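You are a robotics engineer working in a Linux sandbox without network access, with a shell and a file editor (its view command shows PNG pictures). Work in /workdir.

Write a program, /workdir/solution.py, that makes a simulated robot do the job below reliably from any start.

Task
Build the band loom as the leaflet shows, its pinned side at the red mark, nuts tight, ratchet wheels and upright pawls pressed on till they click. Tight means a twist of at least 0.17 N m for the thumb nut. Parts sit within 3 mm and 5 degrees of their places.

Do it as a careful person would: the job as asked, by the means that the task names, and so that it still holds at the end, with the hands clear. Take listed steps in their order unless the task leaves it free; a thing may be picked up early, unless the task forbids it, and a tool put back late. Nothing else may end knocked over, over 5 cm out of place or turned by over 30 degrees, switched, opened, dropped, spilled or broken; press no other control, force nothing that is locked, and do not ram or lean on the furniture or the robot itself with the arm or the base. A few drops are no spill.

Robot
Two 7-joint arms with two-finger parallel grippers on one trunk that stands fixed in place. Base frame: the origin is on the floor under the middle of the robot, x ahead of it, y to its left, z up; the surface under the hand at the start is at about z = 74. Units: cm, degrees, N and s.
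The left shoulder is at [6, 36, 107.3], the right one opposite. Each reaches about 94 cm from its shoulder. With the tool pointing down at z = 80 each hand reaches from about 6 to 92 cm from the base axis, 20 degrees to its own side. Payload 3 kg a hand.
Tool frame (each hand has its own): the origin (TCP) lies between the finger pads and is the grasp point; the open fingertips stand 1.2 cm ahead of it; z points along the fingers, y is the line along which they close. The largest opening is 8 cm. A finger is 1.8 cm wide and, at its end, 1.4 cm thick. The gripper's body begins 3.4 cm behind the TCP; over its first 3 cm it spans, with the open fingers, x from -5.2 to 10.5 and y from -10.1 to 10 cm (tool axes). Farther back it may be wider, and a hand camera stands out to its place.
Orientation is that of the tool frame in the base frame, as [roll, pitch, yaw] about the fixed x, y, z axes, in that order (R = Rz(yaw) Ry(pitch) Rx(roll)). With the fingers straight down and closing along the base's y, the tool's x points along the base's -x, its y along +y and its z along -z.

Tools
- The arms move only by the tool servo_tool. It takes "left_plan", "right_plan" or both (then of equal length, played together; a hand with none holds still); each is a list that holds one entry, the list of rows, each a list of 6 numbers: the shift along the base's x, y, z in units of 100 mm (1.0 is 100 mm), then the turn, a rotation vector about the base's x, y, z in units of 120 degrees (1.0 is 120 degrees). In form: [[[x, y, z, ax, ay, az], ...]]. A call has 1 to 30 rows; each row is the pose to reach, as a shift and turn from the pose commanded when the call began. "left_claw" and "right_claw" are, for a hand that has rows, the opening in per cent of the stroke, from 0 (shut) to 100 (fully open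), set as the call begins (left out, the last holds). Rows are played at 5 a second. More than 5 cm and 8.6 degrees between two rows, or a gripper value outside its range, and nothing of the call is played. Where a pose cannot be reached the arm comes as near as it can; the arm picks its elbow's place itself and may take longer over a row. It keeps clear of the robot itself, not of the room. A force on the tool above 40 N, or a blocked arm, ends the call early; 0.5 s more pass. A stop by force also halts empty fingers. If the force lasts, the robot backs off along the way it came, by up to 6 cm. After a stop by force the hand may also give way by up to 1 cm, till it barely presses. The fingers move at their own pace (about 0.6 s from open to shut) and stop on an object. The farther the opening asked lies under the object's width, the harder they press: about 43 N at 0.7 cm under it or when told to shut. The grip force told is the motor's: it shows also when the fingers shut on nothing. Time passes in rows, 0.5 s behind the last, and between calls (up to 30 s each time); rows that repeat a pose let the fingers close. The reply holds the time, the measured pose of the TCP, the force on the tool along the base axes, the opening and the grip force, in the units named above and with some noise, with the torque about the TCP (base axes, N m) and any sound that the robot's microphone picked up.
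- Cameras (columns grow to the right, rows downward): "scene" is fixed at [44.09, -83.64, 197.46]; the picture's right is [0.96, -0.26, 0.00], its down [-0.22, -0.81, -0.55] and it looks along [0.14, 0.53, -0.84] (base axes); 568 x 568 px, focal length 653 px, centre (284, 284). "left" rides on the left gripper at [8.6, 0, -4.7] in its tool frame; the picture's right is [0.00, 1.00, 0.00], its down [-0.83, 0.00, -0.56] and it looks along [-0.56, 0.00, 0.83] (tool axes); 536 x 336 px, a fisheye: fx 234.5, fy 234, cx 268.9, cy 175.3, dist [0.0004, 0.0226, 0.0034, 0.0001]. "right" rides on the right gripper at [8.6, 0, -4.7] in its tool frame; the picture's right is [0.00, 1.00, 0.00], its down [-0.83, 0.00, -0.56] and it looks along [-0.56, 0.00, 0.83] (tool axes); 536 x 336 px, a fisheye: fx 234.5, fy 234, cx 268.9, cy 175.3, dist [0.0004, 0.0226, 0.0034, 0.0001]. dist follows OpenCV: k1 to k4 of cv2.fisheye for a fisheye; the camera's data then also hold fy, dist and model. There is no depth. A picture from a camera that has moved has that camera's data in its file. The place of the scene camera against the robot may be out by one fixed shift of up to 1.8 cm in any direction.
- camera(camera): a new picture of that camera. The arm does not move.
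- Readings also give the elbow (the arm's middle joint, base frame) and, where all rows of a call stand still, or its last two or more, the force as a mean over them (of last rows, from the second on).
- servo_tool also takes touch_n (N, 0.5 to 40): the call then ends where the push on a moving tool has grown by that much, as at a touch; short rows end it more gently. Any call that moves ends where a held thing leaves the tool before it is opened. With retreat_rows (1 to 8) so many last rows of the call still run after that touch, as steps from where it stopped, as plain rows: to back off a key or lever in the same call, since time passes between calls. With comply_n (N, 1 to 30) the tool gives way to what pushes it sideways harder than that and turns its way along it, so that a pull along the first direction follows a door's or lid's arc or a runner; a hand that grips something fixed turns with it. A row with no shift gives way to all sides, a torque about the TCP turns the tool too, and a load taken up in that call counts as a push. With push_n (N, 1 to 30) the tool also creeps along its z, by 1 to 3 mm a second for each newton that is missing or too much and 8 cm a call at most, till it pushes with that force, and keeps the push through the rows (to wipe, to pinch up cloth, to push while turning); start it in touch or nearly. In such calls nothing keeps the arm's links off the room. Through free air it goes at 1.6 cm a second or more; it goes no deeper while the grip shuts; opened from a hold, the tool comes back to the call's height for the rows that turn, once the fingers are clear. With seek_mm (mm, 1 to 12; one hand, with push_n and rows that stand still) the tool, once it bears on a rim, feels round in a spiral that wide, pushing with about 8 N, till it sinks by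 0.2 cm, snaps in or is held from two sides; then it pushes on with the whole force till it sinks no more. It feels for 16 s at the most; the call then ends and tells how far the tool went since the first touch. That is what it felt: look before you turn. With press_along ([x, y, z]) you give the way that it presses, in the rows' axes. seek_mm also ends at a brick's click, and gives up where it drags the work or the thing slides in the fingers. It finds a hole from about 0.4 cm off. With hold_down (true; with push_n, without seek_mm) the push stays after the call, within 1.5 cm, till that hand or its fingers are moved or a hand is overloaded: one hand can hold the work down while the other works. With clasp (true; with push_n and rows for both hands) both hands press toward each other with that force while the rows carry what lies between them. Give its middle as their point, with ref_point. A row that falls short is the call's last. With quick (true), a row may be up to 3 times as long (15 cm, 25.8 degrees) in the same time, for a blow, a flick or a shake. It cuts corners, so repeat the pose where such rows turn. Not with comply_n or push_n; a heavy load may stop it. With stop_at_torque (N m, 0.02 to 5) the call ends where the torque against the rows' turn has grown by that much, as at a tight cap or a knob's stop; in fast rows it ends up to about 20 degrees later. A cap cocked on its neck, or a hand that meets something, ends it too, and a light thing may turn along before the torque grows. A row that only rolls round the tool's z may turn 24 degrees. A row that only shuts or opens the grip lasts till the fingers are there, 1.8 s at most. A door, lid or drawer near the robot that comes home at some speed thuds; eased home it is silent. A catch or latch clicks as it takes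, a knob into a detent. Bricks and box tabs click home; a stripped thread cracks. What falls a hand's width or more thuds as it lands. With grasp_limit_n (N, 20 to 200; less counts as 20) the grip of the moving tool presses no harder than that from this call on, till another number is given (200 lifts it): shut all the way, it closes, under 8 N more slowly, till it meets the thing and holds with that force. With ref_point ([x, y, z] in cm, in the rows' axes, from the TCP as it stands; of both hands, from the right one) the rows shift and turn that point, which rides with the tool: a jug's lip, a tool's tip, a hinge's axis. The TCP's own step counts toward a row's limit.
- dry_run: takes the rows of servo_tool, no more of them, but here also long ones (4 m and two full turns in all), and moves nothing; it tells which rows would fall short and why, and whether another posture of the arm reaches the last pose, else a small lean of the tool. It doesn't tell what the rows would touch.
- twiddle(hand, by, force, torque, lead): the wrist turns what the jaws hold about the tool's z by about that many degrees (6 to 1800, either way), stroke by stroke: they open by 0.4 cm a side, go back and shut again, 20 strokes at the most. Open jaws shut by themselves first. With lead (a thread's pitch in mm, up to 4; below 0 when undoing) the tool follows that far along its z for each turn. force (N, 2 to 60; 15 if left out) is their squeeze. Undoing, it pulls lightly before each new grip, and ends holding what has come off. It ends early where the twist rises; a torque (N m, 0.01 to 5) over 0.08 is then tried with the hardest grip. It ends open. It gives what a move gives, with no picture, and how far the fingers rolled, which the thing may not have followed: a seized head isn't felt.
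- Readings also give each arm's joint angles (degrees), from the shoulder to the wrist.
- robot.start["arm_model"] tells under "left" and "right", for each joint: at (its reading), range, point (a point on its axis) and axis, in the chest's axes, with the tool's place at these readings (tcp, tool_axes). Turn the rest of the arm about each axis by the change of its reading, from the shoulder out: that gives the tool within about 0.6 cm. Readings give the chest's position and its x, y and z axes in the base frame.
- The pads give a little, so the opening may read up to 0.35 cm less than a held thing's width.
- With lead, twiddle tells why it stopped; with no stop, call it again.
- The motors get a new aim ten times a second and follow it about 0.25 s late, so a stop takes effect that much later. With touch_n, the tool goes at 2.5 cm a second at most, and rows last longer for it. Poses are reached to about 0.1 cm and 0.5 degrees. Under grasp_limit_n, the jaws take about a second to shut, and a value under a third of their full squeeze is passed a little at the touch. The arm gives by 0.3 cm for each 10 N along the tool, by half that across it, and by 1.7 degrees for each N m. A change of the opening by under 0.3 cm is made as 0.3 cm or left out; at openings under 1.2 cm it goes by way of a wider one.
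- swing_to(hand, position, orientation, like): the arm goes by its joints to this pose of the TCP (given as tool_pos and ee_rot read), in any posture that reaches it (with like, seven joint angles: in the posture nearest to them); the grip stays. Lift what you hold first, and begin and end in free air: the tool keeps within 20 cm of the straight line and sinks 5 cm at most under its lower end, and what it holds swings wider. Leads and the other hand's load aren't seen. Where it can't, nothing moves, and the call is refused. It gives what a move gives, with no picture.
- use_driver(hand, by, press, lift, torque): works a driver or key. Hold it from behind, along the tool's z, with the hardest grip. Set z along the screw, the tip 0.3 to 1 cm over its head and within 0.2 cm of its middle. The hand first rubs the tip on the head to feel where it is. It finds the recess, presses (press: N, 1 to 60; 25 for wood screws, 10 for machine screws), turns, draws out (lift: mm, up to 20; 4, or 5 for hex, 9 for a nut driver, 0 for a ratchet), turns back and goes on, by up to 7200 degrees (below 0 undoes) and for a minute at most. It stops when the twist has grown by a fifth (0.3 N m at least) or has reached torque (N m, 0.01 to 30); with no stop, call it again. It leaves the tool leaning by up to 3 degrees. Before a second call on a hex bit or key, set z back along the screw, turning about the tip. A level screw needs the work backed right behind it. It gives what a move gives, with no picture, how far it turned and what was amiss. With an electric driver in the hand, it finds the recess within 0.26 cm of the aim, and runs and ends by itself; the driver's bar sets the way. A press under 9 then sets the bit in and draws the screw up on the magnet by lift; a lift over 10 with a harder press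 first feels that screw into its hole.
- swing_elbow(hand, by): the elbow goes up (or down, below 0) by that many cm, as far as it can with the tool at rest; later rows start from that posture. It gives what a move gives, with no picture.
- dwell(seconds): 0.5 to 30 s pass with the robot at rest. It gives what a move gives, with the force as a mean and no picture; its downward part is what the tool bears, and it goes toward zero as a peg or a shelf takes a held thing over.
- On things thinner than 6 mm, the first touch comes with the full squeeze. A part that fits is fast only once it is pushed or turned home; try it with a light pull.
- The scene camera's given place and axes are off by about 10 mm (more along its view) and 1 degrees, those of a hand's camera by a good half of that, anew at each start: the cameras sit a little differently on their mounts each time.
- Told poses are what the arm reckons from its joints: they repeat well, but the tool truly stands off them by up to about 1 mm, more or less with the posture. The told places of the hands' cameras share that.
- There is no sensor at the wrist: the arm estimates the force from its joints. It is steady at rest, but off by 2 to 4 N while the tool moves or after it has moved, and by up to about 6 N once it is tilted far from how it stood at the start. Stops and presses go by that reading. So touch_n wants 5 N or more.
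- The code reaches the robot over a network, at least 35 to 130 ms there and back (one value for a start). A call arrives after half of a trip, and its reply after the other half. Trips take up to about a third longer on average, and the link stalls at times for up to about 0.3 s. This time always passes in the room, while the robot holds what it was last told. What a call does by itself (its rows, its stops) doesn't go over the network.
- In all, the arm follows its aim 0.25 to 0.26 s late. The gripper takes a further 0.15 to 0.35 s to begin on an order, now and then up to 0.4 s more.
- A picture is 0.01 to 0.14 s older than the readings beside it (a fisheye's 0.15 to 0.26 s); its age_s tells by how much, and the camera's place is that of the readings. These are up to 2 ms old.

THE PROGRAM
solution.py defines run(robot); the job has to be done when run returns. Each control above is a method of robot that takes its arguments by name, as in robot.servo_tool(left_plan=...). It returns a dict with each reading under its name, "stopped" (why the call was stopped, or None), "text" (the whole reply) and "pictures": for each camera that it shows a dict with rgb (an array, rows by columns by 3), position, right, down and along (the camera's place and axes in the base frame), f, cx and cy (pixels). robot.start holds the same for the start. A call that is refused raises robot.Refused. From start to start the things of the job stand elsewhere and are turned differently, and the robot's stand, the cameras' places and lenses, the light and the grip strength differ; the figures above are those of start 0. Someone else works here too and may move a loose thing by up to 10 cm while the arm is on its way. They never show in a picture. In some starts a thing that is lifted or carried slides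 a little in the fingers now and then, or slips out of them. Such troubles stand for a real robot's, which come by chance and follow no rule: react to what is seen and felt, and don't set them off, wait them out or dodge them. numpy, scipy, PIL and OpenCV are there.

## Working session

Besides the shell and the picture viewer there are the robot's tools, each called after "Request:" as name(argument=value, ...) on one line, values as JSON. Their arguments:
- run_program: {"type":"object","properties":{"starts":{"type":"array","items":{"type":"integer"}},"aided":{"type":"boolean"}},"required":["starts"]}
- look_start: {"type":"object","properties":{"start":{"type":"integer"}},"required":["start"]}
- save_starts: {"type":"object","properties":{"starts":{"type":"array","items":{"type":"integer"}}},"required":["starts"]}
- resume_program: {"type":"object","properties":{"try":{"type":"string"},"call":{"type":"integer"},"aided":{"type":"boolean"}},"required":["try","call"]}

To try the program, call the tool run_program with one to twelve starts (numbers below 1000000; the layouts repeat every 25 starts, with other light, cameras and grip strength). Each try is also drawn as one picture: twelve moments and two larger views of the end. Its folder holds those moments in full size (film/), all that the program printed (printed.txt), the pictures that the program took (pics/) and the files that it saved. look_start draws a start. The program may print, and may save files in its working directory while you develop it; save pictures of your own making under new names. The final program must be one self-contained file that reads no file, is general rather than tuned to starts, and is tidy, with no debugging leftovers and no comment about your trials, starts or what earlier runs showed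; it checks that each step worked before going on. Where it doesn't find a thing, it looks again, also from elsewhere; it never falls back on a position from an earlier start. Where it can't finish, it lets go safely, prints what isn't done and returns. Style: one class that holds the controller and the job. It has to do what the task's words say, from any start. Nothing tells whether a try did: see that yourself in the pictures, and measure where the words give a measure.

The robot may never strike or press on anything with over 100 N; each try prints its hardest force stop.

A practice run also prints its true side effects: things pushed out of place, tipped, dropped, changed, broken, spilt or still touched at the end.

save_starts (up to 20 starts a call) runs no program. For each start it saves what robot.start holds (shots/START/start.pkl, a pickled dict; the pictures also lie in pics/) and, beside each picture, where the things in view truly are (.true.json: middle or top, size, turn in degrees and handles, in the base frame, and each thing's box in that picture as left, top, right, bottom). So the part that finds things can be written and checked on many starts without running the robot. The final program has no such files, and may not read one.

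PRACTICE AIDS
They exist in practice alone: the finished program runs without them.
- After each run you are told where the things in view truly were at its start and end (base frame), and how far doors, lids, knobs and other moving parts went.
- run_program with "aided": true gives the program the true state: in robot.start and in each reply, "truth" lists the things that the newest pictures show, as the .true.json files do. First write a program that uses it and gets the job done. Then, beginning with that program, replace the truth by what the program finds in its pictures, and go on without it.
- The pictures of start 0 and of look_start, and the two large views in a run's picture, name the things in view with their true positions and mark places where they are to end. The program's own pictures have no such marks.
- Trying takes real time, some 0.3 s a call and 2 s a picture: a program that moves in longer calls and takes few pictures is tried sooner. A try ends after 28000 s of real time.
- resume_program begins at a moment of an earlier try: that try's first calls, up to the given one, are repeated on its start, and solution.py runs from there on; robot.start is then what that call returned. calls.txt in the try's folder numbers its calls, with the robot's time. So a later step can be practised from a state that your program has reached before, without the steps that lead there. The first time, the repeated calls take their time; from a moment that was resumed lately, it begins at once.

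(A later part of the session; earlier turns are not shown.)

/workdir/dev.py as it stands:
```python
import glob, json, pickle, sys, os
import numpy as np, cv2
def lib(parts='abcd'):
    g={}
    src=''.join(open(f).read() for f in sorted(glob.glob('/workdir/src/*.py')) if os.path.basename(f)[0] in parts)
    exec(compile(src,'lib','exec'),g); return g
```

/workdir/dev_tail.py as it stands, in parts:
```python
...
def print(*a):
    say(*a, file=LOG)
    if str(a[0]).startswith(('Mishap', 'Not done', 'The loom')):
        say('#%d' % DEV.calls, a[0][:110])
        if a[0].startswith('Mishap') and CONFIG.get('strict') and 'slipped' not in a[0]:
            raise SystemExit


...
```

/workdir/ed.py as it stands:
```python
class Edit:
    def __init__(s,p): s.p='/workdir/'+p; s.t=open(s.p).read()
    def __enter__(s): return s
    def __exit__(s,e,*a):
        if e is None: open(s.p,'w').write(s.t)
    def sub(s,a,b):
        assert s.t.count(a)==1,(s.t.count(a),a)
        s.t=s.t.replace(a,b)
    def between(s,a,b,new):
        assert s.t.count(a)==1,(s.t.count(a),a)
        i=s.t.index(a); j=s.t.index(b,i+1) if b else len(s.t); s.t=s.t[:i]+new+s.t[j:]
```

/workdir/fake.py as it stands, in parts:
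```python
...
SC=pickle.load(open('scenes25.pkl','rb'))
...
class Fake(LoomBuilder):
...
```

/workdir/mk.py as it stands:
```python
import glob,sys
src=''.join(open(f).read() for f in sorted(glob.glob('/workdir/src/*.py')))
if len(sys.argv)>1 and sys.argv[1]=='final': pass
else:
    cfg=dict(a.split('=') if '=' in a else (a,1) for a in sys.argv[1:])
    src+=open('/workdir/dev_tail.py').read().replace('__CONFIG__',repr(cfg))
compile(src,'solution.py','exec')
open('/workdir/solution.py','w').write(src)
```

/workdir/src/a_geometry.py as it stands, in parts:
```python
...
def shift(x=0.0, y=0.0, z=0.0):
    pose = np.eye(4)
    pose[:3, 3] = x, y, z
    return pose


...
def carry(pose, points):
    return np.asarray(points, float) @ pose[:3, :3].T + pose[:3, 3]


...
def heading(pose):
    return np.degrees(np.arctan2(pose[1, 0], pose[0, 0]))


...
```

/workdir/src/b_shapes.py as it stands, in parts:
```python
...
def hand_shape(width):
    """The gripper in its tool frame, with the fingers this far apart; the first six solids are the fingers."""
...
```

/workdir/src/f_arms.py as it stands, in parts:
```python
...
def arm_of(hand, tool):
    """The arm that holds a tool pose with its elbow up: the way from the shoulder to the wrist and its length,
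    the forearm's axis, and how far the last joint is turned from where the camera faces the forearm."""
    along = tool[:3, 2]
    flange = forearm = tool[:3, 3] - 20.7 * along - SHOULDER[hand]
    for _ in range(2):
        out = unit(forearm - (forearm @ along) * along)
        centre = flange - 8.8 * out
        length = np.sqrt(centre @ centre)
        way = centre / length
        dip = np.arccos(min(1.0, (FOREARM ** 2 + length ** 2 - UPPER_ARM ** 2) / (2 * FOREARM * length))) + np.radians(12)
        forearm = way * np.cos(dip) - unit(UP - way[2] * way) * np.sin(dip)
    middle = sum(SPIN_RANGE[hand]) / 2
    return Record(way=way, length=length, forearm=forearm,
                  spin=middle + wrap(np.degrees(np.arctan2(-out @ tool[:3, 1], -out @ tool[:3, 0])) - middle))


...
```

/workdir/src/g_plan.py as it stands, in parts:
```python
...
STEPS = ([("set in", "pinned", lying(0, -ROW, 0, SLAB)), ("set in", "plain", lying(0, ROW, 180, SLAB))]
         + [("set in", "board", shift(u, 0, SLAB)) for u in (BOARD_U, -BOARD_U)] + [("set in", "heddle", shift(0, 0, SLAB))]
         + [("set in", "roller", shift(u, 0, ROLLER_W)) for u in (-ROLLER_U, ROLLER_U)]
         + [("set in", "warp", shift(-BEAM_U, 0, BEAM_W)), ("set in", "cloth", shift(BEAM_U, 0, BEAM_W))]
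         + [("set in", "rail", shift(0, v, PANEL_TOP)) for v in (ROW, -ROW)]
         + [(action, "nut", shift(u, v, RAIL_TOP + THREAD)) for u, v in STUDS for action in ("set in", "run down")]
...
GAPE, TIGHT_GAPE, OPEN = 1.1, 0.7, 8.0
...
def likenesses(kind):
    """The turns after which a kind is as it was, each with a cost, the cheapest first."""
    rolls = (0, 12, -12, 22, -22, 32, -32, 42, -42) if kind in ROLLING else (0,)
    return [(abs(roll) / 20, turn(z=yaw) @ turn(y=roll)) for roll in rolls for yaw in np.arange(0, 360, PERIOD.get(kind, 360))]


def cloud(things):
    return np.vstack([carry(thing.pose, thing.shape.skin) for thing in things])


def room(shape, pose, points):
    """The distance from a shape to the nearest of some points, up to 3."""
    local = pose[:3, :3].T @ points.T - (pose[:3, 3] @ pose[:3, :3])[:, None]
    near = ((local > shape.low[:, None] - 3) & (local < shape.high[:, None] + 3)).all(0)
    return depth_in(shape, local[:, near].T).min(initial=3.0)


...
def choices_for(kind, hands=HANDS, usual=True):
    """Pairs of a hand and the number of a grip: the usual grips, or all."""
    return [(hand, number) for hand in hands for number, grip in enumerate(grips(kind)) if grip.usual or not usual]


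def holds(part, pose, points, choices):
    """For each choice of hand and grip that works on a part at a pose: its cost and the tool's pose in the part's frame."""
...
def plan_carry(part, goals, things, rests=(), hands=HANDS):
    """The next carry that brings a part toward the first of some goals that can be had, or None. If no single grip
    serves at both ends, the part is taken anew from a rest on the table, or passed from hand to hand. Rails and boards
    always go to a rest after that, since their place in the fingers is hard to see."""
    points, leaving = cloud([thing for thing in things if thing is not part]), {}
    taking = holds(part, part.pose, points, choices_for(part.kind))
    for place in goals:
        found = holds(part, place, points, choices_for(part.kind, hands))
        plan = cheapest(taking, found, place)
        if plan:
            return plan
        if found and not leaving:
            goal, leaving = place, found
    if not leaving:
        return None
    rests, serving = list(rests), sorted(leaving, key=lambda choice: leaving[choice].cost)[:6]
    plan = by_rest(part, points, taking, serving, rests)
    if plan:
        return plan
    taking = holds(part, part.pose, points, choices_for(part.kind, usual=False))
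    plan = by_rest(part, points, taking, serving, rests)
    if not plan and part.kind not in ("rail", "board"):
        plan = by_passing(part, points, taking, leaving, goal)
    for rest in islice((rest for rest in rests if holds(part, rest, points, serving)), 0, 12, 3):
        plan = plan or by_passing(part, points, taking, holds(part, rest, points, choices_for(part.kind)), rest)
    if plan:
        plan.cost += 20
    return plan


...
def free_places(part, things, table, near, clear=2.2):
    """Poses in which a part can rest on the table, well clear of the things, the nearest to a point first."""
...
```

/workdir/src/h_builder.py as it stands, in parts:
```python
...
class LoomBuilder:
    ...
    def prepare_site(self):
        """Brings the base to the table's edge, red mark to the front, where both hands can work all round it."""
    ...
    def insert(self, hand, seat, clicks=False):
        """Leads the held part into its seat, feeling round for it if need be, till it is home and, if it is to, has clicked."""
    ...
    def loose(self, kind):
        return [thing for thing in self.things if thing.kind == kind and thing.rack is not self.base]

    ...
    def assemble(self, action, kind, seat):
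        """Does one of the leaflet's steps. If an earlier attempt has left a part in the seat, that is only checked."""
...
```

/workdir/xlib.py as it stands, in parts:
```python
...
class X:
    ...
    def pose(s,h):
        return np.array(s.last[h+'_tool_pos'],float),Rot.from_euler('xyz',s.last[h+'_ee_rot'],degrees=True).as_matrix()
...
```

```bash
cd /workdir && cat > t35.py <<'EOF'
from fake import *
def load(s):
    b=Fake(SC[s]); L,aim=pickle.load(open('f%d.pkl'%s,'rb')); b.aim=aim
    for t,(k,p,r) in zip(b.things,L): t.pose=p; t.rack=None if r is None else b.things[r]
    return b
if __name__=='__main__':
    b=load(9); part=b.loose('roller')[0]
    points=cloud([t for t in b.things if t is not part])
    taking=holds(part,part.pose,points,choices_for('roller',usual=False))
    leaving=holds(part,b.base.pose@STEPS[5][2],points,choices_for('roller'))
    for k,v in leaving.items(): print(k,round(v.cost,1),np.round(v.hold[:3,3],1),np.round(v.hold[:3,2],2),np.round(v.hold[:3,0],2))
    def apart(first, second):
        clear = 1.0
        for mover, still in ((first, second), (second, first)):
            obstacles = carry(still.hold, hand_shape(round(still.width, 1)).skin)
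            for back in (0.0, 2.0, 5.0):
                clear = min(clear, room(hand_shape(round(min(mover.width + GAPE, OPEN), 1)), mover.hold @ shift(z=-back), obstacles))
        return clear
    out=[]
    for (k,first),(k2,leave),(cost,lk) in product(taking.items(),leaving.items(),likenesses('roller')):
        take=Record(hand=leave.hand,hold=lk@leave.hold,width=leave.width)
        between = first.hold[:3, 3] - take.hold[:3, 3] - 8 * (first.hold[:3, 2] - take.hold[:3, 2])
        if between@between>64: out.append((apart(first,take),k,k2,cost,np.linalg.norm(between)))
    out.sort(key=lambda o:-o[0]); print(len(out)); 
    for o in out[:8]: print(o)
EOF
python3 t35.py
```

```text
('left', 0) 2.5 [-0.4  0.   0.6] [ 0.53  0.   -0.85] [ 0. -1. -0.]
('left', 5) 2.5 [-0.4  0.   0.6] [ 0.53  0.   -0.85] [-0. -1. -0.]
('left', 11) 3.4 [-0.5  1.2  0.6] [ 0.66  0.17 -0.73] [ 0.12 -0.98 -0.13]
('left', 17) 3.4 [-0.5 -1.2  0.6] [ 0.66 -0.17 -0.73] [-0.12 -0.98  0.13]
('left', 22) 3.4 [-0.5 -1.2  0.6] [ 0.66 -0.17 -0.73] [-0.12 -0.98  0.13]
('left', 26) 3.4 [-0.5  1.2  0.6] [ 0.66  0.17 -0.73] [ 0.12 -0.98 -0.13]
1984
(np.float64(-0.08562526003978088), ('right', 42), ('left', 22), 2.1, np.float64(13.11258140363538))
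(np.float64(-0.08562526003978088), ('right', 49), ('left', 22), 2.1, np.float64(13.11258140363538))
(np.float64(-0.08562526003978133), ('right', 42), ('left', 17), 2.1, np.float64(13.112581403635378))
(np.float64(-0.08562526003978133), ('right', 49), ('left', 17), 2.1, np.float64(13.112581403635378))
(np.float64(-0.26373773171070325), ('right', 49), ('left', 26), 2.1, np.float64(13.35671073970059))
(np.float64(-0.26373773171070347), ('right', 42), ('left', 26), 2.1, np.float64(13.35671073970059))
(np.float64(-0.26373773171070347), ('right', 49), ('left', 11), 2.1, np.float64(13.35671073970059))
(np.float64(-0.2637377317107037), ('right', 42), ('left', 11), 2.1, np.float64(13.35671073970059))
```

```bash
cd /workdir && cat > t36.py <<'EOF'
from t35 import *
b=load(9); part=b.loose('roller')[0]
points=cloud([t for t in b.things if t is not part])
taking=holds(part,part.pose,points,choices_for('roller',usual=False))
leaving=holds(part,b.base.pose@STEPS[5][2],points,choices_for('roller'))
serving=list(leaving)
near = np.array([b.base.pose[0, 3] + 8, b.base.pose[1, 3] / 2])
rests=list(free_places(part,b.things,b.table,near)); print(len(rests))
for r in rests[:70]:
    h=holds(part,r,points,choices_for('roller'))
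    print(np.round(r[:2,3]),round(heading(r)),'L',sum(k[0]=='left' for k in h),'R',sum(k[0]=='right' for k in h),'serve',sum(k in h for k in serving),end=' | ')
print([ (np.round(r[:2,3]).tolist(),round(heading(r))) for r in rests if holds(part,r,points,serving)])
EOF
python3 t36.py
```

```text
131
[75.  3.] 0 L 0 R 0 serve 0 | [75.  0.] 0 L 0 R 0 serve 0 | [75.  6.] 0 L 0 R 0 serve 0 | [78.  3.] 0 L 0 R 0 serve 0 | [78.  0.] 0 L 0 R 0 serve 0 | [75. -3.] 0 L 0 R 0 serve 0 | [78.  6.] 0 L 0 R 0 serve 0 | [75.  9.] 0 L 0 R 0 serve 0 | [78. -3.] 0 L 0 R 0 serve 0 | [81.  3.] 0 L 0 R 0 serve 0 | [81.  3.] 90 L 0 R 0 serve 0 | [78.  9.] 0 L 0 R 0 serve 0 | [81.  0.] 0 L 0 R 0 serve 0 | [81.  0.] 90 L 0 R 0 serve 0 | [75. -6.] 0 L 0 R 0 serve 0 | [81.  6.] 0 L 0 R 0 serve 0 | [81.  6.] 90 L 0 R 0 serve 0 | [81. -3.] 0 L 0 R 0 serve 0 | [81. -3.] 90 L 0 R 0 serve 0 | [78. -6.] 0 L 0 R 0 serve 0 | [75. 12.] 0 L 0 R 0 serve 0 | [81.  9.] 0 L 0 R 0 serve 0 | [81.  9.] 90 L 2 R 0 serve 0 | [78. 12.] 0 L 0 R 0 serve 0 | [84.  3.] 0 L 0 R 0 serve 0 | [84.  3.] 90 L 0 R 0 serve 0 | [84.  0.] 0 L 0 R 0 serve 0 | [84.  0.] 90 L 0 R 0 serve 0 | [81. -6.] 0 L 0 R 0 serve 0 | [81. -6.] 90 L 0 R 0 serve 0 | [84.  6.] 0 L 0 R 0 serve 0 | [84.  6.] 90 L 0 R 0 serve 0 | [84. -3.] 0 L 0 R 0 serve 0 | [84. -3.] 90 L 0 R 0 serve 0 | [81. 12.] 0 L 6 R 0 serve 2 | [81. 12.] 90 L 4 R 0 serve 2 | [75. 15.] 0 L 0 R 0 serve 0 | [84.  9.] 0 L 0 R 0 serve 0 | [84.  9.] 90 L 0 R 0 serve 0 | [78. 15.] 0 L 0 R 0 serve 0 | [84. -6.] 0 L 0 R 0 serve 0 | [84. -6.] 90 L 0 R 0 serve 0 | [81. -9.] 90 L 0 R 2 serve 0 | [84. 12.] 0 L 0 R 0 serve 0 | [84. 12.] 90 L 0 R 0 serve 0 | [81. 15.] 0 L 6 R 0 serve 2 | [81. 15.] 90 L 4 R 0 serve 2 | [84. -9.] 0 L 0 R 0 serve 0 | [84. -9.] 90 L 0 R 0 serve 0 | [ 81. -12.] 90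 L 0 R 2 serve 0 | [84. 15.] 0 L 0 R 0 serve 0 | [84. 15.] 90 L 0 R 0 serve 0 | [81. 18.] 90 L 6 R 0 serve 2 | [ 84. -12.] 0 L 0 R 0 serve 0 | [ 84. -12.] 90 L 0 R 0 serve 0 | [84. 18.] 90 L 4 R 0 serve 0 | [63. 30.] 0 L 6 R 0 serve 2 | [ 84. -27.] 0 L 0 R 6 serve 0 | [63. 33.] 0 L 6 R 0 serve 2 | [72. 39.] 90 L 6 R 0 serve 2 | [75. 39.] 90 L 6 R 0 serve 2 | [69. 39.] 90 L 6 R 0 serve 2 | [78. 39.] 90 L 6 R 0 serve 2 | [66. 39.] 90 L 6 R 0 serve 2 | [81. 39.] 90 L 6 R 0 serve 2 | [84. 39.] 90 L 6 R 0 serve 2 | [ 72. -42.] 90 L 0 R 6 serve 0 | [ 75. -42.] 90 L 0 R 6 serve 0 | [ 78. -42.] 90 L 0 R 6 serve 0 | [ 81. -42.] 90 L 0 R 6 serve 0 | [([81.0, 12.0], 0), ([81.0, 12.0], 90), ([81.0, 15.0], 0), ([81.0, 15.0], 90), ([81.0, 18.0], 90), ([63.0, 30.0], 0), ([63.0, 33.0], 0), ([72.0, 39.0], 90), ([75.0, 39.0], 90), ([69.0, 39.0], 90), ([78.0, 39.0], 90), ([66.0, 39.0], 90), ([81.0, 39.0], 90), ([84.0, 39.0], 90), ([69.0, 48.0], 0), ([69.0, 51.0], 0), ([69.0, 54.0], 0), ([69.0, 57.0], 0), ([66.0, 57.0], 90), ([72.0, 60.0], 0), ([69.0, 60.0], 0), ([69.0, 60.0], 90), ([66.0, 60.0], 0), ([66.0, 60.0], 90), ([63.0, 60.0], 0), ([72.0, 63.0], 90), ([75.0, 63.0], 90), ([69.0, 63.0], 90), ([78.0, 63.0], 90), ([66.0, 63.0], 90)]
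```

```bash
cd /workdir && cat > t37.py <<'EOF'
from fake import *
class F(Fake):
    def play(self,paths,rest=0,**o):
        for h,path in paths.items():
            sp=[arm_of(h,p).spin for p in [self.aim[h]]+path]
            if np.abs(np.diff(sp)).max()>90:
                print(h,np.round(self.aim[h][:3,3]),np.round(path[-1][:3,3]),np.round(sp[::3]).astype(int).tolist(), traceback.extract_stack()[-3].name,traceback.extract_stack()[-4].name)
        return super().play(paths,rest,**o)
b=F(SC[0]); b.prepare_site()
for st in STEPS[:4]: b.assemble(*st)
print(b.txt)
EOF
python3 t37.py
```

```text
left [ 48.  47. 105.] [71. 34. 83.] [-15, -12, -43, -180] grasp pick
left [74. 34. 82.] [78. -2. 81.] [-180, -182, 1, -32, -51, -68, -83, -89, -93, -95] set_down set_down
 rai:L0>(72,60) rai:L0>(75,54) nut:R0>(57,-42) slide(60,-10,-90) pin:L0 pla:L0 boa:L33>(78,-6) boa:R0 boa:L33 WRAP>(78,-6) WRAP boa:R0
```

```bash
cd /workdir && cat ik.py | head -60; grep -l "spin" t*.py s*.py; cat s3.py | head -60; ls runs/031_start0; head -c 1500 runs/031_start0/calls.txt
```

```text
import dev,pickle
globals().update(dev.lib('ab'))
from scipy.optimize import least_squares
st=pickle.load(open('shots/0/start.pkl','rb')); AM=st['arm_model']
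def fk(h,q,pts=False):
    m=AM[h]; T=shift(0,0,107.3); P=[]; A=[]
    for a,p,d in zip(m['axis'],m['point'],np.array(q)-m['at']):
        a=unit(a); P.append(carry(T,p)); A.append(T[:3,:3]@a)
        T=T@shift(*p)@turn(*(a*d))@shift(*-np.array(p))
    t=np.eye(4); t[:3,:3]=Rotation.from_matrix(np.array(m['tool_axes']).T).as_matrix(); t[:3,3]=m['tcp']
    return (T@t,np.array(P),np.array(A)) if pts else T@t
def ik(h,T,q0,pull=True):
    lo,hi=np.array(AM[h]['range']).T; q=np.array(q0,float)
    for i in range(150):
        F,P,A=fk(h,q,True); e=gap(F,T); e[3:]*=.5
        J=np.vstack([np.radians(np.cross(A,F[:3,3]-P)).T,.5*A.T])
        Ji=J.T@np.linalg.inv(J@J.T+.002*np.eye(6))
        x=(q-(lo+hi)/2)/((hi-lo)/2); g=-x**5*8*(i<120)
        d=Ji@e+(np.eye(7)-Ji@J)@g; d*=min(1,10/abs(d).max()); q=np.clip(q+d,lo,hi)
    F,P,A=fk(h,q,True)
    return q,np.linalg.norm(gap(F,T)),np.minimum(q-lo,hi-q).min(),P
if __name__=='__main__':
    rng=np.random.default_rng(0)
    for h,ys,z in (('right',(-26,-5,16),83.7),('left',(-23,-5,13),80.7)):
      for y in ys:
        for name,yaw,lean in (('up',180,-70),('up',180,-90),('down',0,50),('down',0,70)):
            T=pointing_down((54,y,z),yaw,lean); out=[]
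            for k in range(8):
                q0=np.array(AM[h]['at'])+rng.normal(size=7)*(10,10,20,10,100,20,80)
                q,e,m,P=ik(h,T,q0)
                if e<.2 and not any(abs(q-o[1]).max()<30 for o in out): out.append((m,q,P))
            out.sort(key=lambda o:-o[0])
            print(h,y,name,lean,' | '.join('m%.0f q%s elb%s wr%s'%(m,q.round().astype(int).tolist(),P[3].round().astype(int).tolist(),P[4].round().astype(int).tolist()) for m,q,P in out[:2]))
t15.py
t25.py
t32.py
t37.py
s2.py
solution.py
def dry(hand, path):
    rows=np.array([gap(b.aim[hand],p) for p in path])/(10,10,10,120,120,120)
    r=b.robot._r.dry_run(**{hand+'_plan':[rows.tolist()]})
    return r
def V(hand, dy, tilt, roll, az=0, c=(58,0,98)):
    s=1 if hand=='left' else -1
    return shift(*c)@turn(z=az)@shift(0,s*dy,0)@turn(x=-s*tilt)@pointing_down((0,0,0),roll)
b.play({h:stretch_of(h,b.aim[h],pointing_down((58,s*25,100))) for h,s in(('left',1),('right',-1))})
first=True
for hand in ('left',):
  for c in ((58,0,98),(52,0,98),(64,0,98)):
    for az in (0,45,-45,90,-90):
      out=[]
      for tilt in (45,60):
        for roll in (-150,-90,-45,0,45,90,150):
            T=V(hand,2,tilt,roll,az,c)
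            r=dry(hand,stretch_of(hand,b.aim[hand],T,8,25))
            if first: print({k:v for k,v in r.items()}); first=False
            ok='short' not in r['text']
            if not ok and not hasattr(b,'shown'): print(r['text']); b.shown=1
            out.append(('+' if ok else '-')+('+' if reaches(hand,T) else '-'))
        out.append('|')
      print(hand,c,az,' '.join(out))
for roll,tilt in ((-90,45),(-90,20),(0,45)):
  for dy in (14,8,5,3,2,1):
    G={h:V(h,dy,tilt,roll*s) for h,s in(('left',1),('right',-1))}
    rm=room(hand_shape(3.0),G['left'],carry(G['right'],hand_shape(3.0).skin))
    if rm<0.3: break
    b.play({h:stretch_of(h,b.aim[h],G[h],2) for h in HANDS},rest=2,left_claw=37,right_claw=37)
    print(roll,tilt,dy,'room %.1f'%rm,[rnd(gap(b.tool(h),G[h]),1) for h in HANDS],b.readings['stopped'],b.readings['left_joint angles'],b.readings['right_joint angles'],b.readings['left_force'])
    last=G
  print(b.readings['text'][-300:])
  b.robot.camera(camera='scene')
  b.play({h:stretch_of(h,b.aim[h],moved(b.aim[h],np.array([0,s*12,0]))) for h,s in(('left',1),('right',-1))})
calls.txt
ck_end.pkl
film
film.png
log.txt
pics
printed.txt
solution.py
1 1.9 s servo_tool
2 2.0 s dry_run
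3 2.1 s dry_run
4 2.2 s dry_run
5 2.4 s dry_run
6 2.5 s dry_run
7 2.6 s dry_run
8 2.6 s dry_run
9 2.8 s dry_run
10 2.8 s dry_run
11 2.9 s dry_run
12 3.0 s dry_run
13 3.1 s dry_run
14 3.2 s dry_run
15 3.3 s dry_run
16 3.4 s dry_run
17 3.5 s dry_run
18 3.6 s dry_run
19 3.7 s dry_run
20 3.8 s dry_run
21 3.9 s dry_run
22 4.0 s dry_run
23 4.1 s dry_run
24 4.2 s dry_run
25 4.3 s dry_run
26 4.4 s dry_run
27 4.5 s dry_run
28 4.6 s dry_run
29 4.7 s dry_run
30 4.8 s dry_run
31 4.9 s dry_run
32 5.0 s dry_run
33 5.0 s dry_run
34 5.2 s dry_run
35 5.2 s dry_run
36 5.3 s dry_run
37 5.5 s dry_run
38 5.5 s dry_run
39 5.6 s dry_run
40 5.7 s dry_run
41 5.8 s dry_run
42 5.9 s dry_run
43 6.0 s dry_run
44 6.1 s dry_run
45 6.2 s dry_run
46 6.3 s dry_run
47 6.4 s dry_run
48 6.5 s dry_run
49 6.6 s dry_run
50 6.7 s dry_run
51 6.8 s dry_run
52 6.9 s dry_run
53 6.9 s dry_run
54 7.0 s dry_run
55 7.1 s dry_run
56 7.2 s dry_run
57 7.5 s dry_run
58 7.6 s dry_run
59 7.7 s dry_run
60 7.8 s dry_run
61 7.9 s dry_run
62 8.0 s dry_run
63 8.1 s dry_run
64 8.2 s dry_run
65 8.3 s dry_run
66 8.4 s dry_run
67 8.4 s dry_run
68 8.6 s dry_run
69 8.6 s dry_run
70 8.7 s dry_run
71 8.8 s dry_run
72 8.9 s dry_run
73 9.0 s dry_run
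74 9.1 s dry_run
75 9.2 s dry_run
76 9.3 s dry_run
77 9.4 s dry_run
78 9.5 s dry_run
79 9.6 s dry_run
80 9.7 s dry_run
81 9.8 s dry_run
82 9.9 s dry_run
83 10.0 s dry_run
84 10.1 s dry_run
85 10.2 s dry_run
86 10.3 s dry_run
87 10.4 s dry_run
88 10.5 s dry_run
89 1
```

```bash
cd /workdir && cat t32.py; sed -n 1,40p old/src_0103a/f_arms.py
```

```text
import dev,time
globals().update(dev.lib('abf'))
def V(hand, dy, tilt, roll, az=0, c=(58,0,98)):
    s=1 if hand=='left' else -1
    return shift(*c)@turn(z=az)@shift(0,s*dy,0)@turn(x=-s*tilt)@pointing_down((0,0,0),roll)
for roll,tilt,dy,true in ((-90,45,14,-119.4),(-90,45,2,-111.3),(-90,20,14,-90.2),(-90,20,5,-80.1),(0,45,14,-29.5),(0,45,5,-23.9)):
    print(true,arm_of('left',V('left',dy,tilt,roll)).spin,arm_of('right',V('right',dy,tilt,-roll)).spin)
print(arm_of('left',pointing_down((62.7,20.84,104.73))))
for c in ((58,0,98),):
    for az in (0,45,-45,90,-90):
        print(az,' | '.join(' '.join('%4.0f'%arm_of('left',V('left',2,t,r,az,c)).spin for r in (-150,-90,-45,0,45,90,150)) for t in (45,60)))
t=time.time(); T=V('left',2,30,10)
for i in range(1000): arm_of('left',T)
print(time.time()-t)
rng=np.random.default_rng(0); worst=0; jump=0
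for i in range(300):
    a,b=[V('left',rng.uniform(0,30),rng.uniform(-20,60),rng.uniform(-180,180),rng.uniform(-60,60)) for _ in 'ab']
    if not(reaches('left',a) and reaches('left',b)): continue
    P=[a]+stretch_of('left',a,b)
    assert np.abs(gap(P[-1],b)).max()<1e-4
    worst=max(worst,max(np.linalg.norm(gap(p,q)[3:]) for p,q in zip(P,P[1:])))
    jump=max(jump,np.abs(np.diff([arm_of('left',p).spin for p in P])).max())
print(worst,jump)
bad=0;n=0
for i in range(400):
    a,b=[V('left',rng.uniform(0,30),rng.uniform(-20,45),rng.uniform(-180,180),rng.uniform(-45,45)) for _ in 'ab']
    if not(reaches('left',a,0,20) and reaches('left',b,0,20)): continue
    P=[a]+stretch_of('left',a,b); n+=1
    S=[arm_of('left',p).spin for p in P]
    if np.abs(np.diff(S)).max()>60: bad+=1; print(np.round(S[::3]))
print(bad,n)

# ---------------------------------------------------------------- arms

SHOULDER = {"left": np.array([6.0, 36.0, 107.3]), "right": np.array([6.0, -36.0, 107.3])}
SPIN_RANGE = {"left": (-209.0, 119.0), "right": (-119.0, 209.0)}
UPPER_ARM, FOREARM, STRETCH = 32.66, 39.27, 71.6


def wrist(hand, tool):
    """The middle of the wrist as seen from the shoulder, and the level way out to the tool."""
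    along = tool[:3, 2]
    flange = tool[:3, 3] - 20.7 * along - SHOULDER[hand]
    out = unit(flange - (flange @ along) * along)
    return flange - 8.8 * out, out


def spin(hand, tool):
    """How far the last joint is turned from where the camera faces the shoulder."""
    out = wrist(hand, tool)[1]
    middle = np.mean(SPIN_RANGE[hand])
    return middle + wrap(np.degrees(np.arctan2(-out @ tool[:3, 1], -out @ tool[:3, 0])) - middle)


def bearing(hand, point):
    """The heading from the shoulder to a point."""
    return np.degrees(np.arctan2(point[1] - SHOULDER[hand][1], point[0] - SHOULDER[hand][0]))


def reaches(hand, tool, spare=0.0):
    low, high = SPIN_RANGE[hand]
    return np.linalg.norm(wrist(hand, tool)[0]) < STRETCH - spare and low + 8 < spin(hand, tool) < high - 8


def within_reach(hand, tool):
    """The pose drawn in toward the shoulder as far as the arm's length demands."""
    for _ in range(3):
        centre = wrist(hand, tool)[0]
        tool = moved(tool, -unit(centre * (1, 1, 0)) * max(0.0, np.linalg.norm(centre) - STRETCH + 0.3))
    return tool
```

```bash
cd /workdir && cat > /tmp/e.py <<'EOF'
import sys; sys.path.insert(0,'/workdir')
from ed import Edit
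with Edit('src/f_arms.py') as e:
    e.sub('''        forearm = way * np.cos(dip)''','''        dip = min(dip, 0.65 * np.arccos(way @ along))
        forearm = way * np.cos(dip)''')
with Edit('src/g_plan.py') as e:
    e.sub("holds(part, rest, points, choices_for(part.kind)), rest)","holds(part, rest, points, choices_for(part.kind, usual=False)), rest)")
EOF
python3 /tmp/e.py; python3 t32.py | tail -22; python3 t37.py;  (OMP_NUM_THREADS=1 timeout 560 python3 fake.py 9 & OMP_NUM_THREADS=1 timeout 560 python3 fake.py 23; wait)
```

```text
-119.4 -128.73353108408168 128.73353108408168
-111.3 -117.51678527661187 117.51678527661187
-90.2 -94.83583696051448 94.83583696051448
-80.1 -85.46748624610612 85.46748624610612
-29.5 -38.733531084081676 38.733531084081676
-23.9 -30.245499031403938 30.245499031403938
namespace(way=array([ 0.90797425, -0.24276701,  0.34153614]), length=np.float64(53.08369417561642), forearm=array([ 0.83788749, -0.22402777, -0.49775106]), spin=np.float64(14.96914734335769))
0 -178 -118  -73  -28   17   62  122 | -190 -130  -85  -40    5   50  110
45  -98  -38    7   52   97 -218 -158 | -120  -60  -15   30   75  120 -180
-45 -192 -132  -87  -42    3   48  108 | -196 -136  -91  -46   -1   44  104
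90   32   92 -223 -178 -133  -88  -28 |   49  109 -206 -161 -116  -71  -11
-90 -211 -151 -106  -61  -16   29   89 | -205 -145 -100  -55  -10   35   95
0.04362845420837402
7.4978075970628755 35.186230754769554
0 254
 rai:L0>(72,60) rai:L0>(75,54) nut:R0>(57,-42) slide(60,-10,-90) pin:L0 pla:L0 boa:L33>(78,-6) boa:R0 boa:L33>(78,-6) boa:R0
9 110s  rai:L0>(78,69) rai:R0>(78,-48) nut:R0>(63,-57) slide(65,5,-90) pin:L0 pla:L0 boa:L33>(63,30) boa:L0 boa:L35>(81,15) boa:L0 hed:L0 rol:R48=PASS>(81,12) rol:L0 rol:R0 war:R10 clo:R0 rai:L0 rai:R0 nut:L10>(78,15) nut:L0 nut:R0 nut:R0 nut:R0 whe:R18 whe:R18 paw:L0 paw:L0
23 127s  rai:L0>(78,69) rai:L0>(78,60) slide(65,4,-90) pin:L0 pla:L0 boa:L33>(81,18) boa:L0 boa:L33>(81,15) boa:L0 hed:L0 rol:R48=PASS>(81,12) rol:L0 rol:R0 war:R14=PASS>(81,9) war:L10 clo:R0 rai:L0 rai:L0 nut:L10>(78,15) nut:L0 nut:R0 nut:R0 nut:R0 whe:R10 whe:R18 paw:L0 paw:L0>(81,12) paw:L0
```

```bash
cd /workdir && cat > t38.py <<'EOF'
from t35 import *
import cProfile,pstats
b=load(9); part=b.loose('roller')[0]
near = np.array([b.base.pose[0, 3] + 8, b.base.pose[1, 3] / 2])
pr=cProfile.Profile(); pr.enable()
p=plan_carry(part,[b.base.pose@STEPS[5][2]],b.things,free_places(part,b.things,b.table,near))
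pr.disable(); pstats.Stats(pr).sort_stats('cumtime').print_stats(14)
print(p.cost, p.first.take.hold.round(2), p.take.hold.round(2), p.first.goal.round(2))
EOF
OMP_NUM_THREADS=1 python3 t38.py | cut -c1-150
```

```text
         8540890 function calls in 19.904 seconds

   Ordered by: cumulative time
   List reduced from 163 to 14 due to restriction <14>

   ncalls  tottime  percall  cumtime  percall filename:lineno(function)
        1    0.002    0.002   19.904   19.904 lib:1100(plan_carry)
      390    0.154    0.000   16.505    0.042 lib:1016(holds)
    85744    0.329    0.000   16.351    0.000 lib:988(hold_cost)
    34673    2.457    0.000   11.211    0.000 lib:973(room)
    13350    0.256    0.000   11.177    0.001 lib:980(hand_room)
        2    0.001    0.001    9.633    4.817 lib:1037(by_rest)
    34673    7.246    0.000    8.535    0.000 lib:107(depth_in)
    94575    3.016    0.000    5.320    0.000 lib:809(arm_of)
    80733    0.048    0.000    4.531    0.000 lib:840(reaches)
        2    0.207    0.104    3.240    1.620 lib:1068(by_passing)
     7676    0.042    0.000    3.013    0.000 lib:1070(apart)
       13    0.000    0.000    2.570    0.198 lib:1123(<genexpr>)
   391660    0.811    0.000    2.288    0.000 lib:75(unit)
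   546344    1.570    0.000    1.570    0.000 {method 'reduce' of 'numpy.ufunc' objects}


34.641533787454094 [[ 0.    1.    0.   -0.  ]
 [ 0.67 -0.    0.74 -2.59]
 [ 0.74 -0.   -0.67  0.89]
 [ 0.    0.    0.    1.  ]] [[ 0.24 -0.85 -0.47  0.52]
 [-0.89  0.   -0.45  3.7 ]
 [ 0.39  0.53 -0.76  0.83]
 [ 0.    0.    0.    1.  ]] [[ 8.900e-01 -2.800e-01 -3.500e-01  6.022e+01]
 [ 3.200e-01  9.400e-01  8.000e-02 -6.800e-01]
 [ 3.100e-01 -1.900e-01  9.300e-01  9.922e+01]
 [ 0.000e+00  0.000e+00  0.000e+00  1.000e+00]]
```

```bash
cd /workdir && (OMP_NUM_THREADS=1 nohup python3 fake.py > fake_all.txt 2>&1 &) ; python3 mk.py && df -h /workdir | tail -1
```

```text
/dev/vda        252G  5.1G   77G   7% /
```

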